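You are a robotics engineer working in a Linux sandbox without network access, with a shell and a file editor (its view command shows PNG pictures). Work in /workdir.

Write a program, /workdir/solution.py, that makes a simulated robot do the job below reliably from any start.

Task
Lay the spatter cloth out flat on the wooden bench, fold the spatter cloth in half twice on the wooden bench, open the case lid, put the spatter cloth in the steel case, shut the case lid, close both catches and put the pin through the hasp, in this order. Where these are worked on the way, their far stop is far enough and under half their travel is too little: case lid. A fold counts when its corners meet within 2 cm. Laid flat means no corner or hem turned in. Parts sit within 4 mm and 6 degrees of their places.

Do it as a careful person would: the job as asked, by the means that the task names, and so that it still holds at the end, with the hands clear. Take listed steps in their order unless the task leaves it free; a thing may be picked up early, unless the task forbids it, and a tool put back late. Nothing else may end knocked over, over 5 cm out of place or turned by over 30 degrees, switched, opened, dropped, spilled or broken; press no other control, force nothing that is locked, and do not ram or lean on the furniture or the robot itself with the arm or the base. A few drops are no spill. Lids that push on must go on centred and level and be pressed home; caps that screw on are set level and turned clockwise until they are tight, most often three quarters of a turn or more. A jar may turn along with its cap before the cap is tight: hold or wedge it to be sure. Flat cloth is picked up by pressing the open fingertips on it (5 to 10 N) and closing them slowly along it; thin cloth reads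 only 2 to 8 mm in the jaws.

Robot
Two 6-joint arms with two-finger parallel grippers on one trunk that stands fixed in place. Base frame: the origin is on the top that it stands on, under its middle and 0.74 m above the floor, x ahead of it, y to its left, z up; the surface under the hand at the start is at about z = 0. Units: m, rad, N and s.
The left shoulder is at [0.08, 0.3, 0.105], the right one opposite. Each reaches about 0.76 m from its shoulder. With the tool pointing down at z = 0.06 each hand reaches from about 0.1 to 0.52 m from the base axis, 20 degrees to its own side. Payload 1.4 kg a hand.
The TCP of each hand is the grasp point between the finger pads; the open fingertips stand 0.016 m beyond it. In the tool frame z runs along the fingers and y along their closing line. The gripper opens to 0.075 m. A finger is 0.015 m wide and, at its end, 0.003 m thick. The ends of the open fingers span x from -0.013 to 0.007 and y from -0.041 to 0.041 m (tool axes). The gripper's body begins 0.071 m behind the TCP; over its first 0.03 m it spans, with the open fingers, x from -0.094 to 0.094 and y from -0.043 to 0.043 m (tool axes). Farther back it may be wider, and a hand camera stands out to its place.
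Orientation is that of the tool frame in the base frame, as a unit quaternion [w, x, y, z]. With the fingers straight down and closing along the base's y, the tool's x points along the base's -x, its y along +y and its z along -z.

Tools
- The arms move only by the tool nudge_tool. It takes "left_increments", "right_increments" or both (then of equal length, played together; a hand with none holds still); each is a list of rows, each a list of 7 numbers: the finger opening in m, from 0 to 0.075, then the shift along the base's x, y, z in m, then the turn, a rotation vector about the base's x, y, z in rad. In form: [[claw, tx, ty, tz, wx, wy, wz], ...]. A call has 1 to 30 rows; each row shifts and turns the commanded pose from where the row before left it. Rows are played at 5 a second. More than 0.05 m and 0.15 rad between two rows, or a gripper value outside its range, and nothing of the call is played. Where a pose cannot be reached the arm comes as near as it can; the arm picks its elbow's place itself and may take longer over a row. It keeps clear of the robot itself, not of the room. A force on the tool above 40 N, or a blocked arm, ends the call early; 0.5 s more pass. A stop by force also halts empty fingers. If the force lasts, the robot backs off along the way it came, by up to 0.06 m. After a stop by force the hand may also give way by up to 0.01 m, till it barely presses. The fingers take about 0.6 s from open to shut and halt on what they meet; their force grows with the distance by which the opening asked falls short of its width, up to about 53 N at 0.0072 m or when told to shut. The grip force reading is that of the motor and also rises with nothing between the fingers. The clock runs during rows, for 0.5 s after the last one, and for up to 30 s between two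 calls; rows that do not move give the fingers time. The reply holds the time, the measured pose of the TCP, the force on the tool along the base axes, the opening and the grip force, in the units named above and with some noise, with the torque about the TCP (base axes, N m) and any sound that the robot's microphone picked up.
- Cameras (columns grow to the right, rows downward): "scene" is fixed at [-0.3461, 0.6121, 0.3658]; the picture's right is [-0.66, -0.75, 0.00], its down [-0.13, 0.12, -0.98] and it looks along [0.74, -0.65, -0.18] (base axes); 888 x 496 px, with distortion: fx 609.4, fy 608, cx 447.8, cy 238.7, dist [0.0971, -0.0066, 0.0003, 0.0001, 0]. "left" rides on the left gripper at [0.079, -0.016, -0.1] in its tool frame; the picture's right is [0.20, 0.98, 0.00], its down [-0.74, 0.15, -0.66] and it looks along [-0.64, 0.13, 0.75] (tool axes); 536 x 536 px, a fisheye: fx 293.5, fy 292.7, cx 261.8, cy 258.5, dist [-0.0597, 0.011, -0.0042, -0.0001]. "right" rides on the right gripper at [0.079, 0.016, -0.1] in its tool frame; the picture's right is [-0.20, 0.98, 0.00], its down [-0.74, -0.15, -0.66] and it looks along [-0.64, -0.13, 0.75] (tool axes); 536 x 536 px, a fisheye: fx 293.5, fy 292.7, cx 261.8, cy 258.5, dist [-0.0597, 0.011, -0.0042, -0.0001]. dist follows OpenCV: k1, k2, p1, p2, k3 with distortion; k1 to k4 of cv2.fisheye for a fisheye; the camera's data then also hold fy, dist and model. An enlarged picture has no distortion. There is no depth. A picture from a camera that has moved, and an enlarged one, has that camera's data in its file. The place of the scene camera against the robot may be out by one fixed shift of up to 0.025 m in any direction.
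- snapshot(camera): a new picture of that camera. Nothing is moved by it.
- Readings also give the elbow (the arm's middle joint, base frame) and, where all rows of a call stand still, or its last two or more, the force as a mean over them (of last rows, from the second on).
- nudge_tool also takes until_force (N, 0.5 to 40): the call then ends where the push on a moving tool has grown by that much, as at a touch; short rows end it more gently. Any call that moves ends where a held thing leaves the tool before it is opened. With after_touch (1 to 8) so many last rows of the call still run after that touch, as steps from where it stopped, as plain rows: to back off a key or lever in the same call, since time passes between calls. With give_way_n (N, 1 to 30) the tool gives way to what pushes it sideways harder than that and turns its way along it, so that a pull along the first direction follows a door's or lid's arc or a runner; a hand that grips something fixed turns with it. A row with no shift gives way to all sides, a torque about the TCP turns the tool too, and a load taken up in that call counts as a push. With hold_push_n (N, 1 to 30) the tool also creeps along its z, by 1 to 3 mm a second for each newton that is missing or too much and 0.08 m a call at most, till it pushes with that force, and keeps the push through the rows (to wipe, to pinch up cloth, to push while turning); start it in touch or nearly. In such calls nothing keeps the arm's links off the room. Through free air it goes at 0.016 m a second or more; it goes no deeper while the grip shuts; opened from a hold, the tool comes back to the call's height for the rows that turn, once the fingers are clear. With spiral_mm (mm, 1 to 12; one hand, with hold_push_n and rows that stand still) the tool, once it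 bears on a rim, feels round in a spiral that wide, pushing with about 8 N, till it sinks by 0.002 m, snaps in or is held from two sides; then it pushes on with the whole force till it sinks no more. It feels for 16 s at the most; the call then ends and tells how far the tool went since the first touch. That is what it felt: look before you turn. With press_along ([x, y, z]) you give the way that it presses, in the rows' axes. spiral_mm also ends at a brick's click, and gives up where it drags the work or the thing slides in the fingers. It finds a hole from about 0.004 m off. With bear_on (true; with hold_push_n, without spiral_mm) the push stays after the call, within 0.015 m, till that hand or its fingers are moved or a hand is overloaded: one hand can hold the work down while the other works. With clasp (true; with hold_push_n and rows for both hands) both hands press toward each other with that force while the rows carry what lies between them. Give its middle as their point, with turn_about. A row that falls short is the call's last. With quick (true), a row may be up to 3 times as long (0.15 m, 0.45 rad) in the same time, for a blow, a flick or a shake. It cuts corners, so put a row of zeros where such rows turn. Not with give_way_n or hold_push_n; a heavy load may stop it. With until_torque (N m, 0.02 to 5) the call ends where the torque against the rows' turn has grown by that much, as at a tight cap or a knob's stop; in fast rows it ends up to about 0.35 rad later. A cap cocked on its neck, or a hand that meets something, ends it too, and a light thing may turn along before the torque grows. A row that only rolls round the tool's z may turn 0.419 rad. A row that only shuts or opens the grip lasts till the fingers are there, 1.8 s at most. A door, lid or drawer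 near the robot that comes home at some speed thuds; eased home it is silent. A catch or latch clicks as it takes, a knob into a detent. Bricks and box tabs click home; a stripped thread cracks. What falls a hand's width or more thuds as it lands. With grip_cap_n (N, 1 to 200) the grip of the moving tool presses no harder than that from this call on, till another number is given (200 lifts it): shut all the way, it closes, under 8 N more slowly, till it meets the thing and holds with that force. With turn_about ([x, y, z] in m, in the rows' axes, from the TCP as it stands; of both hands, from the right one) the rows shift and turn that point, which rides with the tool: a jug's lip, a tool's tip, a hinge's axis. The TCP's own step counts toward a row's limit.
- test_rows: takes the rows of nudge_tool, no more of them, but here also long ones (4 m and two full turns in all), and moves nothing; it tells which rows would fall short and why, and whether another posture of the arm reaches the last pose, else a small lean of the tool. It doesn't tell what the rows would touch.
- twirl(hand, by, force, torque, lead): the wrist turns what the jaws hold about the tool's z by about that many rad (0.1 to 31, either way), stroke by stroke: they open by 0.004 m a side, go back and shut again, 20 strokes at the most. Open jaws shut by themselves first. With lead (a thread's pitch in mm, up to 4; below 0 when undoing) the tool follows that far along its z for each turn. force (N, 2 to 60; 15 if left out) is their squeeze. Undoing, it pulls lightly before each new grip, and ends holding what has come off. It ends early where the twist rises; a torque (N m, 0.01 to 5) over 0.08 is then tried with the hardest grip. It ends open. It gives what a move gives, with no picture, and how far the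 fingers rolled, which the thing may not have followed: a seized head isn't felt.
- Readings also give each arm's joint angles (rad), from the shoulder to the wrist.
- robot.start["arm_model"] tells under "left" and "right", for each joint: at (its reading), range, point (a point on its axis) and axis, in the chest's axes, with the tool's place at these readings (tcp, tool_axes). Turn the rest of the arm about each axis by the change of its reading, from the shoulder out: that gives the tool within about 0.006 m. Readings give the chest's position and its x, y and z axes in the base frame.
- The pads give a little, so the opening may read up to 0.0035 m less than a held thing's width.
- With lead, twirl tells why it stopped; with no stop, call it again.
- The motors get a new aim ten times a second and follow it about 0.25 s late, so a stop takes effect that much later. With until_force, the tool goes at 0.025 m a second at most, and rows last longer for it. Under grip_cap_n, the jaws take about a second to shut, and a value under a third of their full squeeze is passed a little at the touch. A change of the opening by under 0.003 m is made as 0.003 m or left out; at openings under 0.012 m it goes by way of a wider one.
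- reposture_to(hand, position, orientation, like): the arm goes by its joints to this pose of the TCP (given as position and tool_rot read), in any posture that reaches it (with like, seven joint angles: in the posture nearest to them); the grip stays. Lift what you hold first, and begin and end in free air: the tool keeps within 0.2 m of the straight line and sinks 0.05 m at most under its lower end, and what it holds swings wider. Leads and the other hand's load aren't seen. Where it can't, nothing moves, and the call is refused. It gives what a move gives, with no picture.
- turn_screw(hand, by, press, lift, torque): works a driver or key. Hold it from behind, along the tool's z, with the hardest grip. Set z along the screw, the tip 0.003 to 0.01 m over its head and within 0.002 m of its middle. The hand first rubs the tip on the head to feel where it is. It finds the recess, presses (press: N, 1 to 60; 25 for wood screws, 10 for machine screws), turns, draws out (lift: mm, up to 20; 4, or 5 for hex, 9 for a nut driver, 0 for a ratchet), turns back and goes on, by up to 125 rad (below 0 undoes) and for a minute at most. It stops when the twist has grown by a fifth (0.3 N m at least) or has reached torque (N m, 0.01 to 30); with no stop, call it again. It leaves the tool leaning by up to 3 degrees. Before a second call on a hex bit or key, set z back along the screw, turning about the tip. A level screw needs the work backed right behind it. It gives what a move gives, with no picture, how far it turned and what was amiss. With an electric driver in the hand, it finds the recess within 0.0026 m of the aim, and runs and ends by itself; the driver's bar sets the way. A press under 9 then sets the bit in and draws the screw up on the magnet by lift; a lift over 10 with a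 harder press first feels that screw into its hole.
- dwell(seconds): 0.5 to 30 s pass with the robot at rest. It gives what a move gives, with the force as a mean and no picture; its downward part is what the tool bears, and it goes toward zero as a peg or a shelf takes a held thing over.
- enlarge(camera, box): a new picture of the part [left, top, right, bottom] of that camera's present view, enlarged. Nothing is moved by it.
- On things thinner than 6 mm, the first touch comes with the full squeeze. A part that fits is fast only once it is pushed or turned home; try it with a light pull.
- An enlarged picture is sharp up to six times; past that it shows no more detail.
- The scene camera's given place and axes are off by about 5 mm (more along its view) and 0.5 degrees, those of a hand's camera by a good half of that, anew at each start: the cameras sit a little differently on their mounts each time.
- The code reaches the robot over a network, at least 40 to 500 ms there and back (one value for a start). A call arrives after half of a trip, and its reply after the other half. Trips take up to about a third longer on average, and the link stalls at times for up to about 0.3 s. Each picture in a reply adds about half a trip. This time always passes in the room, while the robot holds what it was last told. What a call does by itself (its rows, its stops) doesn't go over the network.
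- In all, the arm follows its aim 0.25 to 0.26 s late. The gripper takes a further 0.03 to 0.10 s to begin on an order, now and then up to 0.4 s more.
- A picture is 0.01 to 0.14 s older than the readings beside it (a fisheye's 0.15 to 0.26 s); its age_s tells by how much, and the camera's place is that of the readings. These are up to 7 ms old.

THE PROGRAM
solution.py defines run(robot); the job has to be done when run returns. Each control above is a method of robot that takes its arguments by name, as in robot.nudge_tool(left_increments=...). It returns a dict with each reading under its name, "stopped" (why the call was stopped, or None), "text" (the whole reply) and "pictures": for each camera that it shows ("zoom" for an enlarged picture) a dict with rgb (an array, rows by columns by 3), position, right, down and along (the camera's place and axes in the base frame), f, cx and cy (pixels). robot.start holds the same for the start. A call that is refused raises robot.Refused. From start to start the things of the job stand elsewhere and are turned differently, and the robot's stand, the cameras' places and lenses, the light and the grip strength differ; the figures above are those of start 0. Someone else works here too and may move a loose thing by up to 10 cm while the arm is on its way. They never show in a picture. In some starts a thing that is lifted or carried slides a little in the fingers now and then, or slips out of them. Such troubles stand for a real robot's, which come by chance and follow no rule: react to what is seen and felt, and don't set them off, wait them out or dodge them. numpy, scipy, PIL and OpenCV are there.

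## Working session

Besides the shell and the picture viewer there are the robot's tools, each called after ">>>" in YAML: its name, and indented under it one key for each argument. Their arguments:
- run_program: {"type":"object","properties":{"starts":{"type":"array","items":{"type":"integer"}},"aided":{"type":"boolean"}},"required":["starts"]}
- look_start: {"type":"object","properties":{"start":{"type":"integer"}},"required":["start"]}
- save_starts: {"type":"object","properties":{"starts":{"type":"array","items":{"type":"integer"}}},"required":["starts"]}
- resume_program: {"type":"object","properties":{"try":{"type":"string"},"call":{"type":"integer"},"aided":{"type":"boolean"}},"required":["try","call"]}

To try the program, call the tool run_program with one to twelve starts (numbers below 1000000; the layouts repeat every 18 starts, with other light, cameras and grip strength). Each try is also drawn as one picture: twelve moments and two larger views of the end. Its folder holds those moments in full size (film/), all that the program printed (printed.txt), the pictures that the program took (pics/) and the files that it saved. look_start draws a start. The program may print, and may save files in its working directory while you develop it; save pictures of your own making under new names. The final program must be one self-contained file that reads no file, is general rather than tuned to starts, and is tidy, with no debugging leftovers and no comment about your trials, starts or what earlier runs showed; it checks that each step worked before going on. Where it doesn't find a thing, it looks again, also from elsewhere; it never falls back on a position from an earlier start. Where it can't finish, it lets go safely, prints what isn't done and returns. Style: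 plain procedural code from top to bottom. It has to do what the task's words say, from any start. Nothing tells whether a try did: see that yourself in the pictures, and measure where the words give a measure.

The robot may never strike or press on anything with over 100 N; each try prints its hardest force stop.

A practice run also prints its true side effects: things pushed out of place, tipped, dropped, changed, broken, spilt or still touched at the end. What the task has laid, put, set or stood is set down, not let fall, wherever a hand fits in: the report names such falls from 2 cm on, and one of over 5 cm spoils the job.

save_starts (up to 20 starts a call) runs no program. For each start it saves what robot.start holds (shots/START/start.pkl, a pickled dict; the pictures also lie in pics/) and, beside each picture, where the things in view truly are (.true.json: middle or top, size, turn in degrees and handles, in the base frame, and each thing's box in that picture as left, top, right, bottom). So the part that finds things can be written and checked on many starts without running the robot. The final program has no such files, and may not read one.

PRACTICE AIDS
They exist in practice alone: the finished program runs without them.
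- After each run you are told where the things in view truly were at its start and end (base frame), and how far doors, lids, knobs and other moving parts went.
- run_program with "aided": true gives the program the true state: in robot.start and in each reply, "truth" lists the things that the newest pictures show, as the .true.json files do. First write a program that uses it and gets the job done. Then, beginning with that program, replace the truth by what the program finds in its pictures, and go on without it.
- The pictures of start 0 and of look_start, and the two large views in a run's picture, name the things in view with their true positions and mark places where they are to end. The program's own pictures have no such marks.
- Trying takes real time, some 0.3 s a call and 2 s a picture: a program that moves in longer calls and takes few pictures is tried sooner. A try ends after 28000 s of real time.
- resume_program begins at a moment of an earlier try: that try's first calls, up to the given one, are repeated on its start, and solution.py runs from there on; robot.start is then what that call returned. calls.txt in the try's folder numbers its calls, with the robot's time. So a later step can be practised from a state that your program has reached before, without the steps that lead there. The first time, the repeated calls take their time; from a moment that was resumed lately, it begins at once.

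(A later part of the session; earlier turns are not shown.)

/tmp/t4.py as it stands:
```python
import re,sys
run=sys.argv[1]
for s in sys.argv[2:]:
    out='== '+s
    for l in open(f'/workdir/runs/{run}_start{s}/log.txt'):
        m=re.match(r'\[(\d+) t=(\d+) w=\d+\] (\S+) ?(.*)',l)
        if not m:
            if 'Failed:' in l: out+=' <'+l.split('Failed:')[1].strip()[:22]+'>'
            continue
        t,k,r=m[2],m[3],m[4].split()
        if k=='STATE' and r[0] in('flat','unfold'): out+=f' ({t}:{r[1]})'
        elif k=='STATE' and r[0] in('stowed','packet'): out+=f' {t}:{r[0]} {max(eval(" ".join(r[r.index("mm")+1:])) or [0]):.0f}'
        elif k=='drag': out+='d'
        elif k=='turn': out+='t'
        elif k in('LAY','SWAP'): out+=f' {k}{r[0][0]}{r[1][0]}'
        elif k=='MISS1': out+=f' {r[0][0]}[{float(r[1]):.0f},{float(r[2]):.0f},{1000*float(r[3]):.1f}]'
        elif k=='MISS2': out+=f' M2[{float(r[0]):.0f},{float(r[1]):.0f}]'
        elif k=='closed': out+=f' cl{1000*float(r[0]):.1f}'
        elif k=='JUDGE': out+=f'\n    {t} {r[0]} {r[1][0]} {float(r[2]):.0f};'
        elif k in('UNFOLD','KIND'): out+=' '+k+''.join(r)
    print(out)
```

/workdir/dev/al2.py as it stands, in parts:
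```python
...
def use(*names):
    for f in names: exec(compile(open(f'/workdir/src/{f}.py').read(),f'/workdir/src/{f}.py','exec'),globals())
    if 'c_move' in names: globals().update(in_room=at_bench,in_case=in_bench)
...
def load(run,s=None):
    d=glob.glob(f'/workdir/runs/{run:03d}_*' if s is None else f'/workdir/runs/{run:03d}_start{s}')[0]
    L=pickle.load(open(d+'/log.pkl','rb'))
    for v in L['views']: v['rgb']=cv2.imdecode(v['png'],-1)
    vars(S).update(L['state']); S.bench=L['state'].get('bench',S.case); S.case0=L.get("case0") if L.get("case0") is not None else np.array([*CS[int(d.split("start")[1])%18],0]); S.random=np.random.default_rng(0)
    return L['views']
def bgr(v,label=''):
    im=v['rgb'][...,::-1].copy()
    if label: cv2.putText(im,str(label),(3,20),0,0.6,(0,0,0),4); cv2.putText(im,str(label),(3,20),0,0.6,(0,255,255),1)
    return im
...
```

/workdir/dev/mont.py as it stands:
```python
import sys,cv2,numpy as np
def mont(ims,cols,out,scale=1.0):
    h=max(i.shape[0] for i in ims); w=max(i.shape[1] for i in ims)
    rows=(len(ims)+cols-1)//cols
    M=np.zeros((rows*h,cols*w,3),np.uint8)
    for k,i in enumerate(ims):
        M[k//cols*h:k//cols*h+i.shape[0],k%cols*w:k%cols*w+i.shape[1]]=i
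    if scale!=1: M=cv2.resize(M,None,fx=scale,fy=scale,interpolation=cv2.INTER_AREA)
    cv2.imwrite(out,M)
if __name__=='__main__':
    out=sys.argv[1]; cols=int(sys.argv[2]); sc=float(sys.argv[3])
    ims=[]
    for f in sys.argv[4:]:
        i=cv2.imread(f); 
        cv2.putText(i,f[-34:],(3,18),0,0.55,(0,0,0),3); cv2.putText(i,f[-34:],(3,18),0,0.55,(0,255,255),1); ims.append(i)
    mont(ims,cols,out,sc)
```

```bash
cd /workdir; cat dev/v31.py; cat dev/al2.py; cat src/e_see.py
```

```text
# raw views of tagged states: RUN TAGS starts
import sys
exec(open('/workdir/dev/al2.py').read()); use('b_calib','c_move','d_hold','e_see')
run,tags=int(sys.argv[1]),sys.argv[2].split(','); rows=[]
for s in sys.argv[3:]:
    V=load(run,int(s)); row=[]
    for t in tags:
        off=0
        if '+' in t: t,off=t.split('+')[0],int(t.split('+')[1])
        k=[i for i,v in enumerate(V) if v.get('tag')==t]
        im=cv2.resize(bgr(V[k[0]+off],f'{s} {t}+{off}')[40:500,38:498],(330,330)) if k else np.zeros((330,330,3),np.uint8)
        cv2.putText(im,f'{s} {t}+{off}',(4,16),0,.55,(255,255,255),2); row.append(im)
    rows.append(np.hstack(row))
cv2.imwrite('/workdir/dev/a.png',np.vstack(rows))
import sys,glob,json,os,pickle,time
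sys.path.insert(0,'/workdir/dev')
from mont import mont
def use(*names):
    for f in names: exec(compile(open(f'/workdir/src/{f}.py').read(),f'/workdir/src/{f}.py','exec'),globals())
    if 'c_move' in names: globals().update(in_room=at_bench,in_case=in_bench)
def note(*a): pass
use('a_geom')
np.set_printoptions(suppress=True,precision=4,linewidth=170)
def oldshots(d):
    out=[]; last=None
    for e in pickle.load(open(d+'/log.pkl','rb')):
        if 'left_position' in e: last=e
        if 'rgb' in e and e['cam'] in SIDE:
            c=dict(e['pictures'][e['cam']]); c.update(rgb=e['rgb'],hand=e['cam'],q=read_joints(last,e['cam']),grip=last[e['cam']+'_grip_width'],tag=e['tag'],truth=e.get('truth')); out.append(c)
    return out
def startpkl(s): return pickle.load(open(f'/workdir/shots/{s}/start.pkl','rb'))
CS=[(.37,.095),(.32,.095),(.32,.095),(.37,.045),(.42,.095),(.32,.095),(.42,.095),(.42,.045),(.32,.145),(.37,.095),(.42,.095),(.32,.095),(.42,.045),(.37,.145),(.32,.095),(.32,.095),(.32,.145),(.32,.195)]
def load(run,s=None):
    d=glob.glob(f'/workdir/runs/{run:03d}_*' if s is None else f'/workdir/runs/{run:03d}_start{s}')[0]
    L=pickle.load(open(d+'/log.pkl','rb'))
    for v in L['views']: v['rgb']=cv2.imdecode(v['png'],-1)
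    vars(S).update(L['state']); S.bench=L['state'].get('bench',S.case); S.case0=L.get("case0") if L.get("case0") is not None else np.array([*CS[int(d.split("start")[1])%18],0]); S.random=np.random.default_rng(0)
    return L['views']
def bgr(v,label=''):
    im=v['rgb'][...,::-1].copy()
    if label: cv2.putText(im,str(label),(3,20),0,0.6,(0,0,0),4); cv2.putText(im,str(label),(3,20),0,0.6,(0,255,255),1)
    return im
def dots(im,v,P,col=(255,0,255),r=2):
    for u in project(v,np.reshape(P,(-1,3))):
        if np.isfinite(u).all() and abs(u).max()<5000: cv2.circle(im,tuple(u.round().astype(int)),r,col,-1)
    return im
def to_map(P):
    l=in_case(P); return np.stack([(l[...,1]-MAP_Y[0])/CELL,(l[...,0]-MAP_X[0])/CELL],-1)
def topview(v,mask=None,corners=(),label='',s=None,box=(-.26,.16,-.56,-.12)):
    im=sample(v,v['rgb'],map_points())[...,::-1].astype(np.uint8).copy()
    if mask is not None: cv2.drawContours(im,[outline(mask)],-1,(255,255,255),1)
    a=((np.array(box[:2])-MAP_X[0])/CELL).round().astype(int); b=((np.array(box[2:])-MAP_Y[0])/CELL).round().astype(int)
    im=im[a[0]:a[1],b[0]:b[1]][::-1,::-1].copy()
    px=lambda P:tuple((np.array([b[1]-1,a[1]-1])-to_map(P)).round().astype(int))
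    for c in corners:
        for e in c['edges']: cv2.line(im,px(c['point']),px(c['point']+e['along']*e['run']),(0,255,0),1)
        cv2.putText(im,f"{c['doubt']:.1f}",px(c['point']-c['inward']*0.02),0,0.5,(0,0,0),2)
    t=v['truth'].get('spatter cloth')
    if t and s is not None:
        for k,c in enumerate(np.array(t['own_corners'])-[*CS[s%18],0]):
            p=px(in_room(*c)); cv2.circle(im,p,2,(255,0,0),-1); cv2.putText(im,str(k),p,0,0.5,(255,0,0),2)
        label=f"{label} {t['lies_open']} {t['top_z']}"
    cv2.putText(im,str(label),(5,20),0,0.6,(0,0,0),4); cv2.putText(im,str(label),(5,20),0,0.6,(255,255,255),1)
    return im


# ---------------------------------------------------------------- seeing the cloth

CLOTH = 0.303  # its side
CELL = 0.001
MAP_X, MAP_Y = np.arange(-0.40, 0.25, CELL), np.arange(-0.70, 0.0, CELL)  # in the bench's frame


def tints(view):
    """How much redder than green, and how much greener than blue, each pixel is; and the same for the wood."""
    rgb = np.log(cv2.GaussianBlur(view["rgb"].astype(np.float32), (0, 0), 0.8) + 3)
    red, yellow = rgb[..., 0] - rgb[..., 1], rgb[..., 1] - rgb[..., 2]
    wood = (red > 0.08) & (red < 0.33) & (yellow > 0.2) & (yellow < 0.55)
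    usual = (np.median(red[wood]), np.median(yellow[wood])) if wood.sum() > 3000 else (0.2, 0.35)
    return red - usual[0], yellow - usual[1]


def orangeness(view):
    """About 1 on the cloth and 0 on the wood."""
    red, yellow = tints(view)
    return np.where(red > yellow + 0.4, 0, (red - 0.4 * yellow) / 0.21)


def wooden(view):
    red, yellow = tints(view)
    return (abs(red) < 0.1) & (abs(yellow) < 0.17) & (orangeness(view) < 0.5)


def unhidden(view):
    """The pixels that are inside the lens's circle and not behind the fingers or an arm."""
    mask = np.zeros(view["rgb"].shape[:2], np.uint8)
    cv2.circle(mask, (int(view["cx"]), int(view["cy"])), 272, 1, -1)
    mask[:3] = mask[:, :3] = mask[:, -3:] = mask[355:] = 0
    p, R = true_tool(view["hand"], view["q"], S.errors[view["hand"]])
    finger = np.array([[0.009, -0.002, 0.019], [0.009, 0.006, 0.019], [0.009, 0.03, -0.054], [0.009, 0.03, -0.07],
                       [-0.05, -0.002, -0.06], [-0.013, -0.002, 0.016]]) + [0, view["grip"] / 2, 0]
    for side in (1, -1):
        cv2.fillPoly(mask, [project(view, p + (finger * [1, side, 1]) @ R.T).round().astype(np.int32)], 0)
    small = rays(view, np.mgrid[0:mask.shape[0]:4, 0:mask.shape[1]:4][::-1].transpose(1, 2, 0) + 1.5)
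    hidden = behind_arms(view["eye"], small.reshape(-1, 3), *view["arms"]).reshape(small.shape[:2])
    return mask * ~cv2.resize(hidden.astype(np.uint8), mask.shape[::-1], interpolation=cv2.INTER_NEAREST).astype(bool)


def map_points(z=0.001):
    return at_bench(MAP_X[:, None], MAP_Y, z)


def from_map(pixels, z=0.001):
    return at_bench(MAP_X[0] + CELL * pixels[..., 1], MAP_Y[0] + CELL * pixels[..., 0], z)


def cloth_map(views, z=0.001):
    """The bench cells that the cloth covers in every view that shows them."""
    points = map_points(z)
    seen = [sample(view, unhidden(view), points) > 0.99 for view in views]
    orange = np.min([np.where(s, sample(view, orangeness(view), points), 9) for view, s in zip(views, seen)], 0)
    seen = np.any(seen, 0)
    mask = cv2.morphologyEx((seen & (orange > 0.5)).astype(np.uint8), cv2.MORPH_CLOSE, np.ones((5, 5)))
    parts = blobs(mask, 3000)
    return cv2.drawContours(0 * mask, [outline(parts[0])], -1, 1, -1) if parts else None


def corners_of(mask):
    """The sharp, square corners of an outline, each with its two straight edges and how far these run."""
    line = from_map(outline(mask).astype(float))
    run = np.r_[0, np.cumsum(size(np.diff(line[::5], axis=0)))]
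    line = np.stack([np.interp(np.arange(0, run[-1], CELL), np.interp(np.arange(len(line)) / 5, np.arange(len(run)), run), c)
                     for c in line.T], -1)
    ahead, behind = unit(np.roll(line, -18, 0) - line), unit(np.roll(line, 18, 0) - line)
    sharp = np.where(np.cross(ahead, behind)[:, 2] > 0, (ahead * behind).sum(1), -1)
    found = []
    for k in np.nonzero((sharp > -0.55) & (sharp >= np.max([np.roll(sharp, s) for s in range(-14, 15)], 0)))[0]:
        edges = []
        for way in (1, -1):
            side = line[(k + way * np.arange(4, 330)) % len(line)]
            for count in (22, 30, 45, 70, 100, 130, 160, 190, 210, 230, 250, 270, 290):
                middle = side[:count].mean(0)
                along = np.linalg.svd(side[:count] - middle, full_matrices=False)[2][0]
                bow = size(np.cross(side[:count] - middle, along)).max()
                if count > 22 and bow > 0.0015 + 0.015 * count * CELL:
                    break
                if count <= 45:
                    edge = dict(middle=middle, along=along * np.sign(along @ (middle - line[k])), bow=bow)
                edge["run"] = (count + 4) * CELL
            edges.append(edge)
        a, b = edges
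        skew = np.arcsin(np.clip(a["along"] @ b["along"], -1, 1))
        if abs(skew) < 0.6:
            gone = np.linalg.lstsq(np.c_[a["along"], -b["along"]], b["middle"] - a["middle"], rcond=None)[0][0]
            point = a["middle"] + gone * a["along"]
            doubt = abs(skew) / 0.2 + size(line - point).min() / 0.004 + (a["bow"] + b["bow"]) / 0.004
            found.append(dict(point=point, edges=edges, inward=unit(a["along"] + b["along"]), doubt=doubt))
    return found


def roughness(view, points):
    """How strongly the cloth's shading breaks at a grid of points 1 mm apart: hems and creases stand out."""
    shade = np.log(sample(view, view["rgb"].sum(-1, dtype=np.float32), points) + 10)
    return abs(cv2.GaussianBlur(shade, (0, 0), 1.2) - cv2.GaussianBlur(shade, (0, 0), 3))


def corners_in(view):
    """The corners that one view shows clear of anything that hides the cloth, with how rough each is."""
    mask, found = cloth_map([view]), []
    for corner in [] if mask is None else corners_of(mask):
        a, b = (edge["along"] for edge in corner["edges"])
        steps = np.arange(-0.006, 0.06, CELL)
        patch = corner["point"] + steps[:, None, None] * a + steps[:, None] * b
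        seen = sample(view, unhidden(view), patch) > 0.99
        if seen[:25, :25].all():
            inner = roughness(view, patch[10:, 10:])[3:-10, 3:-10][seen[13:-10, 13:-10]]
            found.append(dict(corner, rough=np.percentile(inner, 97)))
    return found


def sure_corners(views):
    """The corners on which views from different sides agree, and which so lie on the bench; the surest first."""
    sightings = sorted((c for view in views for c in corners_in(view)), key=lambda c: c["doubt"])
    sure = []
    while sightings:
        first = sightings[0]
        alike = [size(c["point"] - first["point"]) < 0.01 and c["inward"] @ first["inward"] > 0.9 for c in sightings]
        group = [c for c, same in zip(sightings, alike) if same]
        sightings = [c for c, same in zip(sightings, alike) if not same]
        if len(group) > 1:
            points, rough = np.array([c["point"] for c in group]), min(c["rough"] for c in group)
            doubt = np.mean([c["doubt"] for c in group]) + size(points.std(0)) / 0.003 + min(rough / 0.06, 1.5)
            sure.append(dict(first, point=points.mean(0), rough=rough, doubt=doubt))
    return sorted(sure, key=lambda c: c["doubt"])


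def survey(middle):
    """Views of the cloth, sought first about `middle`, that show all its rim twice; and its outline."""
    park("left")
    views, spots = [], square(middle, 0.36)
    for _ in range(4):
        views.append(look_over("right", spots, views))
        mask = cloth_map(views)
        if mask is None:
            spots = square(middle, 0.5, 7)
            continue
        rim = outline(cv2.dilate(mask, np.ones((15, 15))))
        spots = from_map(rim[::len(rim) // 36])
        if (np.sum([shows("right", view["q"], spots)[0] for view in views], 0) >= 2).all():
            break
    if mask is None:
        raise Failed("the cloth was not found")
    return views, mask


def rim_of(mask):
    return from_map(outline(mask).astype(float))


def middle_of(mask):
    return from_map(np.argwhere(mask).mean(0)[::-1], 0)


def edge_of(mask, outward):
    """Where an outline ends along `outward` from its middle."""
    rim = rim_of(mask) - middle_of(mask)
    ends = rim[abs(rim @ np.cross(UP, outward)) < 0.025] @ outward
    return middle_of(mask) + np.percentile(ends[ends > 0], 70) * outward


def reach_of(view, point, outward, steps, lines):
    """How far a view shows the cloth to reach from a point along `outward`; NaN if it shows no edge within the steps.

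    The edge is traced on parallel lines that start so far beside the point."""
    grid = point * [1, 1, 0] + CELL * UP + steps[:, None] * outward + lines[:, None]
    seen, cloth = sample(view, unhidden(view), grid) > 0.99, sample(view, orangeness(view), grid) > 0.5
    edge = (cloth & seen)[:, :-6] & np.all([(seen & ~cloth)[:, k:k - 6] for k in range(1, 6)], 0)
    found = edge.any(1)
    ends = steps[np.argmax(edge[found] * np.arange(edge.shape[1]), 1)] + CELL / 2
    return theilslopes(ends, lines[found] @ np.cross(UP, outward), method="joint")[1] if found.sum() > 5 else np.nan


def corner_near(view, point, inward, reach=0.03):
    """The square corner that a view shows about a point, as (place, inward), or None."""
    steps, fits = np.arange(-reach, reach + 0.02, CELL), []
    orange, clear = np.clip(orangeness(view), 0, 1), unhidden(view)
    for angle in np.arange(-0.3, 0.31, 0.05):
        a, b = level(heading(inward) + angle - np.pi / 4), level(heading(inward) + angle + np.pi / 4)
        patch = point + steps[:, None, None] * a + steps[:, None] * b
        seen = (sample(view, clear, patch) > 0.99) & (size(patch - point - 0.01 * inward) < reach + 0.008)
        votes = (2 * sample(view, orange, patch) - 1) * seen
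        within = votes[::-1, ::-1].cumsum(0).cumsum(1)[::-1, ::-1]
        i, j = np.unravel_index(np.argmax(within), within.shape)
        wrong = np.maximum(votes, 0).sum() - within[i, j]
        edges = min(seen[max(i - 3, 0), j:j + 25].sum(), seen[i:i + 25, max(j - 3, 0)].sum())
        if min(i, j) > 2 and edges > 8 and within[i, j] > 120 and wrong < 0.15 * within[i, j]:
            fits.append((wrong, patch[i, j] - CELL / 2 * (a + b), unit(a + b)))
    note("corner_near", *((min(f[0] for f in fits), min(fits, key=lambda fit: fit[0])[1] - point) if fits else ()))  # dev
    return min(fits, key=lambda fit: fit[0])[1:] if fits else None


def into_cloth(corners):
    """The way into the cloth from the hem between a left and a right corner."""
    return np.cross(UP, unit(corners["right"] - corners["left"]) * [1, 1, 0])


def bundle(mask):
    """The least rectangle round an outline: its corners from the near left one counterclockwise, and its sides."""
    box = from_map(cv2.boxPoints(cv2.minAreaRect(outline(mask))))
    box = box[np.argsort((heading(box - box.mean(0)) - S.bench[2] - np.pi / 2) % (2 * np.pi))]
    return box, size(box[[1, 3]] - box[0])


def outer_corners(mask):
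    """The points of an outline that reach farthest toward the corners of its rectangle, in the same order."""
    rim, (box, _) = rim_of(mask), bundle(mask)
    sides = unit(box - np.roll(box, 1, 0))
    return rim[np.argmax(rim @ (sides - np.roll(sides, -1, 0)).T, 0)] * [1, 1, 0]


def spread_of(mask):
    """The share of the whole cloth's area that an outline covers."""
    return mask.sum() * (CELL / CLOTH) ** 2


def turn_between(before, after):
    """By how much an outline has turned counterclockwise since an earlier one."""
    angles, reaches = np.radians(np.arange(0, 360, 5)), []
    for mask in (before, after):
        rim = rim_of(mask) - middle_of(mask)
        reaches.append([(size(rim) * (abs(wrap(heading(rim) - angle)) < 0.07)).max() for angle in angles])
    steps = np.arange(-4, 28)
    return angles[1] * steps[np.argmax([np.corrcoef(np.roll(reaches[0], k), reaches[1])[0, 1] for k in steps])]
```

```bash
cd /workdir; sed -n 230,254p runs/046_start109/log.txt | cut -c1-260; cat > /tmp/v1.py <<'EOF'
exec(open('/workdir/dev/al2.py').read()); use('b_calib','c_move','d_hold','e_see')
V=load(46,109)
k=[i for i,v in enumerate(V) if 'pinch_middle' in v['where'] and v.get('hand')=='right']
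print(k,[V[i]['where'][-2:] for i in k])
ims=[cv2.resize(bgr(V[i],str(i))[40:500,38:498],(400,400)) for i in k[:6]]
cv2.imwrite('/workdir/dev/a.png',np.vstack([np.hstack(ims[:3]),np.hstack(ims[3:6])]))
EOF
python3 /tmp/v1.py
```

```text
[151 t=293 w=753]     pinch_middle/pinch/bear_down l 3 tip [-0.0539,-0.1976,0.0029] F [1.5,-2.4,0.4] M [0.0,0.01,0.03] w 0.0469 0 
[151 t=293 w=753]     pinch_middle/pinch/bear_down r 3 tip [-0.0483,-0.4609,0.0154] F [-0.3,0.1,0.7] M [-0.01,0.0,-0.02] w 0.0469 0 
[152 t=294 w=755]     pinch_middle/pinch/bear_down/settle l 1 tip [-0.0561,-0.1985,0.0081] F [-0.3,1.7,-0.5] M [-0.04,0.02,-0.04] w 0.0469 0.1 
[152 t=294 w=755]     pinch_middle/pinch/bear_down/settle r 1 tip [-0.0512,-0.4618,0.0092] F [-1.0,0.7,1.6] M [0.01,0.0,0.01] w 0.0469 0.1 
[153 t=295 w=756]     pinch_middle/pinch/bear_down/settle l 1 tip [-0.055,-0.201,0.0113] F [-0.9,2.7,-0.7] M [0.01,0.01,-0.03] w 0.0469 0.1 
[154 t=296 w=757]     pinch_middle/pinch/bear_down/settle l 1 tip [-0.0552,-0.2007,0.0117] F [0.2,0.2,0.8] M [0.03,0.01,-0.02] w 0.0469 0.1 
[155 t=297 w=758]     pinch_middle/pinch/bear_down/settle l 1 tip [-0.0542,-0.2005,0.0112] F [0.8,-1.8,0.2] M [0.03,-0.04,0.0] w 0.0469 0.1 
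[156 t=298 w=762]     pinch_middle/pinch/bear_down/shift l 2 tip [-0.0537,-0.2012,0.0018] F [-0.3,-0.7,0.5] M [0.05,0.03,-0.05] w 0.0469 0.1 
[156 t=298 w=762]     pinch_middle/pinch/bear_down/shift r 2 tip [-0.0498,-0.4619,0.0021] F [-1.0,1.7,8.5] M [0.01,0.21,0.0] w 0.0469 0 
[157 t=300 w=768]     fold_first/pinch_middle/pinch/bear_down l 5 tip [-0.0539,-0.201,0.0001] F [1.2,-1.9,6.4] M [0.04,0.13,0.01] w 0.0469 0.2 
[157 t=300 w=768]     fold_first/pinch_middle/pinch/bear_down r 5 tip [-0.0497,-0.4614,0.0021] F [-0.1,1.3,8.1] M [0.04,0.24,-0.06] w 0.0469 0.4 
[158 t=300 w=770]   view 29 left fold_first/pinch_middle/pinch [[-0.204,-0.178,0.001],[0.097,-0.176,0.001],[0.103,-0.48,0.001],[-0.192,-0.474,0.001]] 0.99 0.017
[159 t=300 w=773]   view 30 right fold_first/pinch_middle/pinch [[-0.204,-0.178,0.001],[0.097,-0.176,0.001],[0.103,-0.48,0.001],[-0.192,-0.474,0.001]] 0.99 0.017
[160 t=305 w=785]     fold_twice/fold_first/pinch_middle/pinch l 12 tip [-0.0547,-0.2026,0.002] F [0.8,-1.1,0.0] M [0.03,-0.03,-0.03] w 0.0109 0 stopped in row 8 (right hand): the held thing left the tool; the commanded pose is now the measured one stopped in 
[160 t=305 w=785]     fold_twice/fold_first/pinch_middle/pinch r 12 tip [-0.0538,-0.465,0.0029] F [-0.4,0.8,0.0] M [-0.02,0.04,0.0] w 0.0116 0.3 stopped in row 8 (right hand): the held thing left the tool; the commanded pose is now the measured one stopped in 
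[161 t=308 w=796]     fold_twice/fold_first/pinch_middle/pinch l 4 tip [-0.0545,-0.2029,0.0007] F [0.6,-1.2,6.7] M [0.06,0.07,0.02] w 0.0023 59.9 
[161 t=308 w=796]     fold_twice/fold_first/pinch_middle/pinch r 4 tip [-0.0491,-0.4662,0.0023] F [-0.5,0.5,8.7] M [0.09,0.0,0.03] w 0 46.7 
[162 t=309 w=802]     pinch_middle/pinch/ease/shift l 1 tip [-0.055,-0.2019,0.0125] F [-1.0,2.6,0.2] M [0.02,-0.02,0.02] w 0.0023 59.8 
[162 t=309 w=802]     pinch_middle/pinch/ease/shift r 1 tip [-0.0561,-0.4653,0.0173] F [1.6,-0.3,-0.9] M [-0.01,0.01,0.01] w 0 45.9 
[163 t=310 w=806]     pinch_middle/pinch/ease/settle r 1 tip [-0.0488,-0.4651,0.0175] F [-1.4,0.0,-0.9] M [0.0,0.03,0.02] w 0 46.3 
[164 t=310 w=809]   view 31 left fold_first/pinch_middle/pinch [[-0.186,-0.175,0.001],[0.074,-0.165,0.001],[0.114,-0.467,0.001],[-0.183,-0.476,0.001]] 0.94 0.031
[164 t=310 w=809] pinched left 0.0023
[165 t=310 w=813]   view 32 right fold_first/pinch_middle/pinch [[-0.186,-0.175,0.001],[0.074,-0.165,0.001],[0.114,-0.467,0.001],[-0.183,-0.476,0.001]] 0.94 0.031
[165 t=310 w=813] pinched right 0
[166 t=310 w=818]   view 33 left fold_first/halves_match/halves_match [[-0.186,-0.175,0.001],[0.074,-0.165,0.001],[0.114,-0.467,0.001],[-0.183,-0.476,0.001]] 0.94 0.031
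[28, 30, 32, 40, 42, 44, 52, 54, 56, 64, 66, 68, 76, 78, 80] [['pinch_middle', 'on_middle'], ['pinch_middle', 'pinch'], ['pinch_middle', 'pinch'], ['pinch_middle', 'on_middle'], ['pinch_middle', 'pinch'], ['pinch_middle', 'pinch'], ['pinch_middle', 'on_middle'], ['pinch_middle', 'pinch'], ['pinch_middle', 'pinch'], ['pinch_middle', 'on_middle'], ['pinch_middle', 'pinch'], ['pinch_middle', 'pinch'], ['pinch_middle', 'on_middle'], ['pinch_middle', 'pinch'], ['pinch_middle', 'pinch']]
```

View /workdir/dev/a.png

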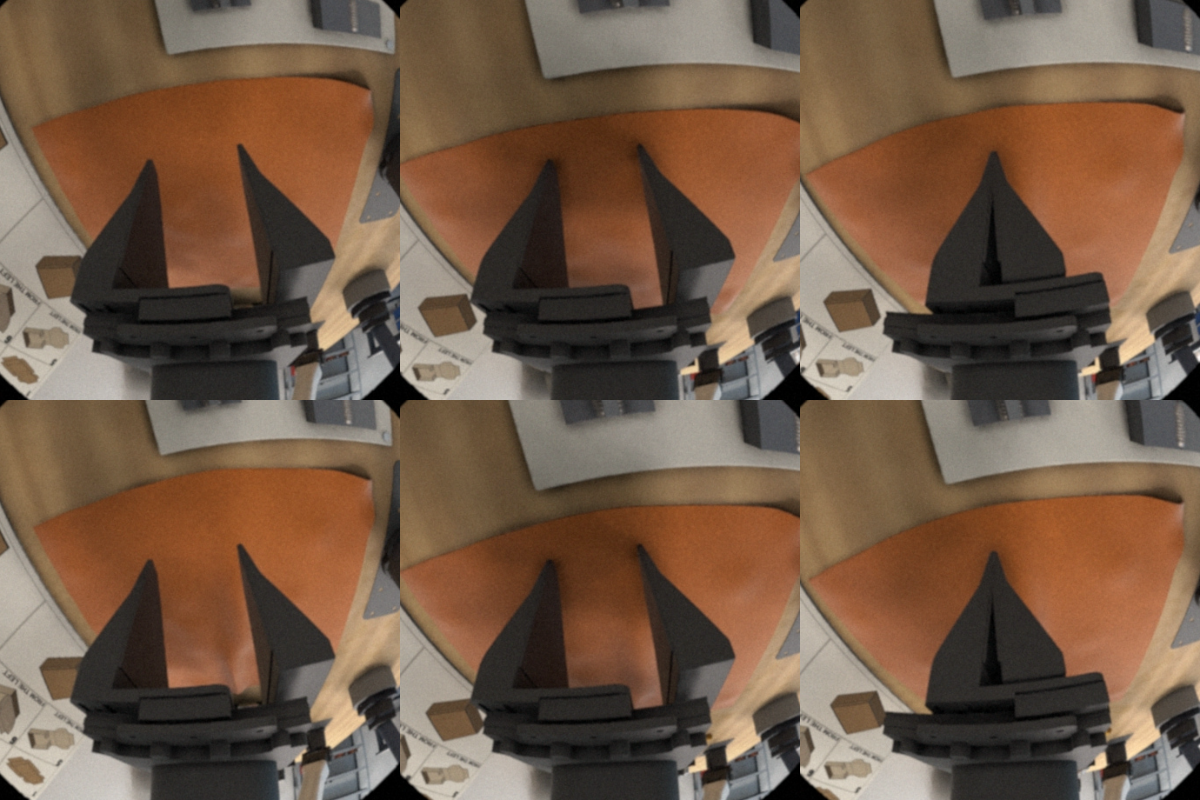

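```bash
cd /workdir; cat > /tmp/m1.py <<'EOF'
import re,glob,numpy as np
for d in sorted(glob.glob('/workdir/runs/04[3-6]_start*')):
    try: L=open(d+'/log.txt').read().split('\n')
    except: continue
    last={}; out=[]; left=''
    for i,l in enumerate(L):
        m=re.search(r'(\S*)/bear_down ([lr]) 5 tip (\S+) F (\S+) M (\S+)',l)
        if m and ('fold_first' in m[1] or 'pinch_middle' in m[1]) and 'undo' not in m[1]:
            last[m[2]]=[eval(m[3])[2],eval(m[4])[2],eval(m[5])[1]]; left=''
        if 'held thing left' in l and last: left='L'
        m=re.search(r'\] MISS1 (\w)\w+ (\S+) (\S+) (\S+)',l)
        if m and m[1] in last:
            z,F,M=last.pop(m[1]); out.append(f'{m[1]}(z{1000*z:.1f} F{F:.0f} a{1000*M/F:.0f} d{float(m[2]):.0f} s{float(m[3]):.0f} w{1000*float(m[4]):.1f}{left})')
    if out: print(d[14:],' '.join(out))
EOF
python3 /tmp/m1.py | cut -c1-420; python3 /tmp/t4.py 046 6 10 108 0 115 7 109 16 4 116 120 117 | cut -c1-330; for s in 10 108 115 116; do grep -h -E "folded\?|STATE fold" runs/046_start$s/log.txt | cut -c1-200; done
```

```text
043_start0 l(z-0.6 F5 a-11 d3 s178 w-1.9) r(z2.1 F8 a18 d7 s190 w2.3) l(z-0.6 F4 a-7 d3 s206 w-2.2) r(z1.9 F8 a16 d-5 s196 w2.2)
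043_start10 l(z2.0 F7 a9 d-17 s192 w2.4) r(z0.8 F8 a4 d8 s199 w0.9) l(z1.8 F5 a-4 d4 s200 w1.5L) r(z0.7 F9 a20 d-5 s195 w1.5L)
043_start108 l(z1.8 F5 a-11 d5 s208 w1.6) r(z3.4 F9 a19 d2 s198 w3.2)
043_start109 l(z0.9 F6 a30 d-3 s206 w0.3) r(z2.2 F8 a31 d-0 s200 w2.0)
043_start115 l(z-0.8 F6 a2 d-1 s208 w-1.6) r(z-0.3 F8 a30 d1 s196 w-0.9)
043_start116 l(z1.5 F5 a2 d3 s186 w1.3) r(z1.1 F8 a16 d4 s195 w1.2)
043_start120 l(z3.5 F6 a24 d8 s178 w3.4) r(z-2.3 F7 a11 d2 s197 w-2.7) l(z3.1 F6 a33 d5 s196 w2.7) r(z-2.2 F8 a25 d-8 s183 w-2.5)
043_start121 l(z2.7 F8 a21 d-0 s205 w2.3) r(z2.2 F7 a31 d2 s201 w1.7)
043_start16 l(z1.2 F6 a21 d-14 s184 w1.3) r(z3.0 F9 a30 d4 s195 w2.7) l(z1.4 F6 a13 d-7 s181 w1.0) r(z2.9 F8 a23 d3 s200 w2.7)
043_start4 l(z1.0 F6 a13 d5 s194 w0.0) r(z0.5 F7 a24 d0 s194 w0.4)
043_start6 l(z2.5 F6 a17 d1 s208 w1.5L) r(z-1.1 F8 a20 d4 s192 w-0.5L)
043_start7 l(z0.2 F5 a-10 d-8 s177 w2.1L) r(z1.2 F9 a28 d-3 s188 w1.5L) l(z0.2 F5 a-17 d10 s199 w-0.5) r(z1.5 F9 a28 d2 s193 w1.2)
044_start0 l(z0.4 F5 a-21 d11 s180 w-0.8) r(z2.3 F8 a20 d-4 s198 w1.8) l(z-0.3 F6 a2 d6 s195 w-0.9) r(z2.4 F9 a17 d-16 s174 w2.2) l(z-0.2 F5 a-10 d5 s204 w-1.0) r(z2.1 F10 a8 d1 s202 w2.1)
044_start10 l(z1.5 F6 a8 d2 s199 w1.3) r(z1.2 F8 a-8 d0 s197 w1.1)
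044_start108 l(z2.4 F6 a-5 d0 s202 w1.2) r(z3.2 F9 a4 d3 s202 w3.3)
044_start109 l(z0.3 F6 a16 d-14 s225 w1.1L) r(z2.7 F7 a22 d1 s194 w2.5L) l(z0.7 F5 a-8 d5 s181 w-0.5) r(z3.0 F9 a26 d9 s177 w2.3)
044_start110 l(z-1.1 F7 a9 d1 s196 w-2.0) r(z2.6 F9 a28 d2 s198 w2.1)
044_start111 l(z4.7 F6 a28 d2 s170 w4.4) r(z-0.1 F8 a5 d4 s186 w-0.2)
044_start115 l(z-0.1 F5 a-15 d2 s197 w-1.2) r(z-0.7 F8 a28 d-21 s194 w-0.9) l(z0.3 F5 a-2 d0 s173 w-1.4) r(z-0.9 F8 a17 d1 s188 w-0.5) l(z-0.3 F5 a8 d2 s203 w-1.5) r(z-0.8 F7 a8 d4 s190 w-1.0)
044_start116 l(z1.9 F7 a5 d4 s196 w0.8) r(z1.6 F10 a22 d3 s194 w1.3)
044_start4 l(z0.8 F8 a17 d6 s193 w1.0) r(z0.1 F8 a21 d-21 s198 w0.2) l(z0.2 F7 a-8 d6 s206 w0.4) r(z0.3 F9 a26 d-0 s188 w-0.0)
044_start6 l(z2.1 F7 a8 d1 s192 w1.1) r(z-0.6 F8 a27 d13 s186 w-0.4) l(z2.1 F6 a14 d7 s193 w2.0) r(z-0.7 F7 a30 d8 s193 w-0.8)
044_start7 l(z0.5 F5 a-17 d-11 s235 w1.1L) r(z1.1 F8 a26 d-18 s186 w1.7L) l(z0.3 F5 a-14 d-33 s212 w1.4L) r(z1.1 F7 a29 d-3 s188 w1.5L) l(z0.7 F5 a-25 d6 s181 w0.2) r(z1.3 F9 a14 d0 s190 w1.3)
045_start0 l(z-0.1 F4 a-22 d10 s186 w-1.4) r(z2.3 F7 a22 d-2 s204 w2.2)
045_start10 l(z1.9 F6 a11 d4 s208 w2.3) r(z0.9 F7 a22 d4 s189 w0.8)
045_start108 l(z2.1 F5 a6 d3 s208 w2.2L) r(z3.4 F8 a22 d3 s194 w3.7L)
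045_start109 l(z0.6 F6 a25 d-2 s213 w-0.6) r(z2.2 F8 a19 d2 s185 w2.0)
045_start115 l(z0.2 F5 a0 d-4 s197 w-0.6) r(z-0.5 F8 a31 d-2 s197 w-0.9)
045_start121 l(z2.2 F7 a25 d0 s207 w2.1) r(z2.3 F7 a32 d4 s193 w2.0)
045_start16 l(z2.3 F7 a18 d2 s209 w1.6) r(z3.2 F8 a25 d4 s198 w2.6)
045_start6 l(z2.5 F6 a4 d4 s168 w1.6) r(z-0.9 F8 a2 d-3 s192 w-0.8) l(z2.4 F6 a3 d5 s177 w0.7) r(z-0.8 F8 a24 d3 s190 w-1.1) l(z2.4 F7 a4 d6 s205 w1.1) r(z-0.8 F7 a6 d1 s204 w-0.6)
045_start7 l(z0.3 F3 a-19 d6 s206 w0.6) r(z1.4 F8 a32 d-1 s204 w1.3)
046_start0 l(z-0.5 F6 a-11 d-16 s273 w1.4L) r(z1.6 F7 a12 d1 s262 w2.2L) l(z0.1 F4 a-9 d-11 s284 w1.9) r(z2.2 F9 a23 d2 s261 w2.7) l(z0.4 F4 a-16 d1 s258 w2.2) r(z2.2 F8 a25 d-5 s256 w2.2)
046_start10 l(z2.3 F5 a-6 d1 s264 w2.2) r(z0.7 F8 a-18 d-8 s254 w2.2)
046_start108 l(z2.2 F6 a0 d0 s264 w2.3) r(z3.4 F8 a20 d-4 s268 w2.6)
046_start109 l(z0.1 F6 a20 d-5 s263 w2.3L) r(z2.1 F8 a30 d22 s304 w0.0L) l(z1.1 F5 a24 d-5 s258 w2.3) r(z2.3 F8 a29 d26 s303 w0.0) l(z0.4 F7 a31 d-5 s260 w2.3) r(z2.3 F8 a19 d23 s304 w0.0) l(z0.7 F4 a-2 d-5 s260 w2.3L) r(z2.2 F8 a27 d33 s304 w0.0L) l(z0.8 F4 a5 d-2 s261 w2.3L) r(z1.9 F10 a5 d-4 s265 w2.3L)
046_start115 l(z0.0 F4 a-20 d0 s256 w2.3) r(z-0.7 F7 a18 d-10 s257 w2.3) l(z-0.2 F4 a-22 d1 s256 w2.3) r(z-0.7 F9 a27 d-5 s258 w2.3) l(z-0.0 F4 a0 d-1 s256 w2.3) r(z-0.4 F7 a29 d-4 s253 w2.3)
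046_start116 l(z2.0 F8 a11 d1 s268 w2.3) r(z1.7 F8 a26 d-4 s263 w2.3)
046_start117 l(z0.4 F5 a6 d-2 s256 w2.6) r(z0.4 F8 a-11 d-7 s260 w2.2)
046_start120 l(z3.6 F7 a12 d-1 s268 w2.2) r(z-2.5 F7 a10 d-1 s250 w2.2)
046_start16 l(z1.5 F6 a13 d-4 s265 w2.6L) r(z3.5 F8 a27 d36 s303 w0.1L) l(z1.7 F7 a18 d-3 s268 w2.7) r(z2.6 F8 a28 d3 s266 w2.5)
046_start4 l(z0.5 F5 a-13 d1 s261 w2.3) r(z0.4 F8 a-18 d-11 s254 w2.3)
046_start6 l(z2.2 F6 a9 d4 s268 w2.6) r(z-0.6 F7 a12 d-4 s256 w2.6)
== 6 KIND['strip'] (20:0.29)td LAYTT (196:1) l[4,268,2.6] r[-4,256,2.6] l[2,201,2.6] r[3,196,2.6]
    274 strip T 6;
    274 strip T 6;
    274 strip T 6; UNFOLD <the top layer was not > (335:0.48) (412:0.73)ddd LAYTF (656:0.74)dd
== 10 KIND['tent'] (22:0.27)td LAYTT (192:0.99) l[1,264,2.2] r[-8,254,2.2] l[0,212,2.2] r[-0,195,2.2]
    270 strip T 7; cl4.1 M2[1,157]d <the ridge was off the >
    375 strip F 7;
    375 strip F 7; UNFOLD (423:0.27)tdddd <there is no view of a > <there is no view of a >
== 108 KIND['tent'] (26:0.3)td LAYTT (209:1) l[0,264,2.3] r[-4,268,2.6] l[4,187,2.3] r[-2,196,2.6]
    287 strip F 31;
    287 strip F 31;
    287 strip F 31; UNFOLD (365:0.84)d LAYTT (476:0.84)t (509:0.62)ddddd
== 0 KIND['pinch'] (28:0.3)td LAYTT (222:0.98) l[-16,273,1.4] r[1,262,2.2] <the ridge was not pinc> (298:0.95) l[-11,284,1.9] r[2,261,2.7] <the ridge was not pinc> (376:0.99) l[1,258,2.2] r[-5,256,2.2] l[4,199,2.2] r[3,196,2.2]
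    464 strip T 7; cl3.5 M2[2,168]
    547 packet T 18; 607:packet 18 cl3.5 662:stowed 37
== 115 KIND['pinch'] (24:0.28)td LAYTT (181:0.99) l[0,256,2.3] r[-10,257,2.3] <the ridge was not pinc> (240:0.97) l[1,256,2.3] r[-5,258,2.3] l[9,170,2.3] r[6,195,2.3] <the ridge was off the > (304:0.59) LAYTT (373:1) l[-1,256,2.3] r[-4,253,2.3] l[3,202,2.3] r[3,192,2.3]
    446 strip T 10; cl3.0 M2[-9,196]d <the ridge was off the >
    552 strip F 34;
    552 strip F 34; UNFOLD (597:0.34)tddd
== 7 KIND[] (30:0.28)ttd LAYTT <the cloth was not foun>
== 109 KIND[] (27:0.29)tdd LAYTT (280:0.99) l[-5,263,2.3] r[22,304,0.0] <the ridge was not pinc> (352:0.97) l[-5,258,2.3] r[26,303,0.0] <the ridge was not pinc> (428:0.96) l[-5,260,2.3] r[23,304,0.0] <the ridge was not pinc> (502:0.96) l[-5,260,2.3] r[33,304,0.0] <the ridge was not pinc> (576:0.99) l[-2,261,2.3] r[-4,265,2.3] l[
    663 strip T 20; cl4.3 M2[4,166]
    740 packet T 13;
== 16 KIND[] (24:0.28)ttddd LAYTF (348:0.97) l[-4,265,2.6] r[36,303,0.1] <the ridge was not pinc> (410:0.98) l[-3,268,2.7] r[3,266,2.5] l[-2,207,2.7] r[6,192,2.5]
    487 strip T 8; cl3.7 M2[4,166]
    570 packet T 12; 620:packet 12 cl4.4 675:stowed 23
== 4 KIND[] (20:0.29)td LAYTT (194:1) l[1,261,2.3] r[-11,254,2.3] l[3,184,2.3] r[-1,195,2.3]
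    266 strip T 8; cl4.4 M2[1,160]
    342 packet T 12; 398:packet 12 cl3.4 457:stowed 40
== 116 KIND[] (22:0.3)tdd LAYTT (244:0.97)d SWAPFF (319:1) l[1,268,2.3] r[-4,263,2.3] l[0,209,2.3] r[-7,197,2.1]
    392 strip T 8; cl3.4 M2[-18,169]d <the ridge was off the >
    501 strip F 3;
    501 strip F 3; UNFOLD (589:0.83)dd LAYTT
== 120 KIND[] (22:0.31)td LAYTT (179:0.99) l[-1,268,2.2] r[-1,250,2.2] l[3,214,2.2] r[4,185,2.2]
    251 strip T 8; cl3.9 M2[4,159]
    320 packet T 14; 381:packet 14 cl2.8 <not all layers were he> 412:packet 14 cl3.4 465:stowed 41
== 117 KIND[] (62:0.27)td LAYTT (223:0.79)ddd SWAPTF (459:0.56) LAYTT (524:1) l[-2,256,2.6] r[-7,260,2.2] l[2,188,2.6] r[5,202,2.2]
    601 strip T 28; cl3.3 M2[3,189]
    687 packet T 47; 740:packet 47 cl3.0
[153 t=270 w=759] STATE fold1 0.52 0.015 [[-0.036,-0.175,0.001],[-0.035,-0.176,0.002],[-0.035,-0.481,0.004],[-0.041,-0.479,0.002]] pairs mm [2.0,7.0,304.0,305.0,306.0,303.0]
[153 t=270 w=759] folded? [0.3081,0.1548] 0.9751
[215 t=375 w=1118] STATE fold2 0.26 0.026 [[-0.073,-0.349,0.001],[-0.071,-0.348,0.003],[-0.088,-0.474,0.003],[-0.092,-0.469,0.001]] pairs mm [3.0,7.0,121.0,127.0,126.0,123.0]
[215 t=375 w=1118] folded? [0.1559,0.1629] 0.9131
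[215 t=375 w=1118] folded? [0.1559,0.1629] 0.9131
[163 t=287 w=846] STATE fold1 0.51 0.035 [[-0.019,-0.161,0.001],[0.008,-0.168,0.001],[0.016,-0.473,0.008],[-0.005,-0.45,0.005]] pairs mm [28.0,31.0,289.0,305.0,314.0,282.0]
[163 t=287 w=846] folded? [0.321,0.158] 0.8873
[163 t=287 w=846] folded? [0.321,0.158] 0.8873
[163 t=287 w=846] folded? [0.321,0.158] 0.8873
[277 t=446 w=1261] STATE fold1 0.52 0.018 [[-0.043,-0.174,0.001],[-0.034,-0.178,0.002],[-0.038,-0.484,0.006],[-0.042,-0.478,0.003]] pairs mm [10.0,8.0,304.0,306.0,310.0,300.0]
[277 t=446 w=1261] folded? [0.3131,0.1528] 0.9604
[345 t=552 w=1582] STATE fold2 0.3 0.034 [[-0.101,-0.299,0.001],[-0.091,-0.331,0.003],[-0.118,-0.478,0.003],[-0.134,-0.487,0.001]] pairs mm [34.0,18.0,191.0,149.0,180.0,162.0]
[345 t=552 w=1582] folded? [0.1904,0.1631] 0.8693
[345 t=552 w=1582] folded? [0.1904,0.1631] 0.8693
[241 t=392 w=1011] STATE fold1 0.51 0.022 [[0.038,-0.182,0.001],[0.045,-0.185,0.002],[0.037,-0.492,0.002],[0.034,-0.488,0.001]] pairs mm [8.0,5.0,306.0,307.0,310.0,303.0]
[241 t=392 w=1011] folded? [0.3158,0.1531] 0.9353
[305 t=501 w=1359] STATE fold2 0.39 0.05 [[-0.021,-0.172,0.001],[-0.02,-0.17,0.003],[0.003,-0.402,0.002],[0.002,-0.399,0.001]] pairs mm [3.0,3.0,228.0,233.0,231.0,230.0]
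[305 t=501 w=1359] folded? [0.236,0.1539] 0.9541
[305 t=501 w=1359] folded? [0.236,0.1539] 0.9541
```

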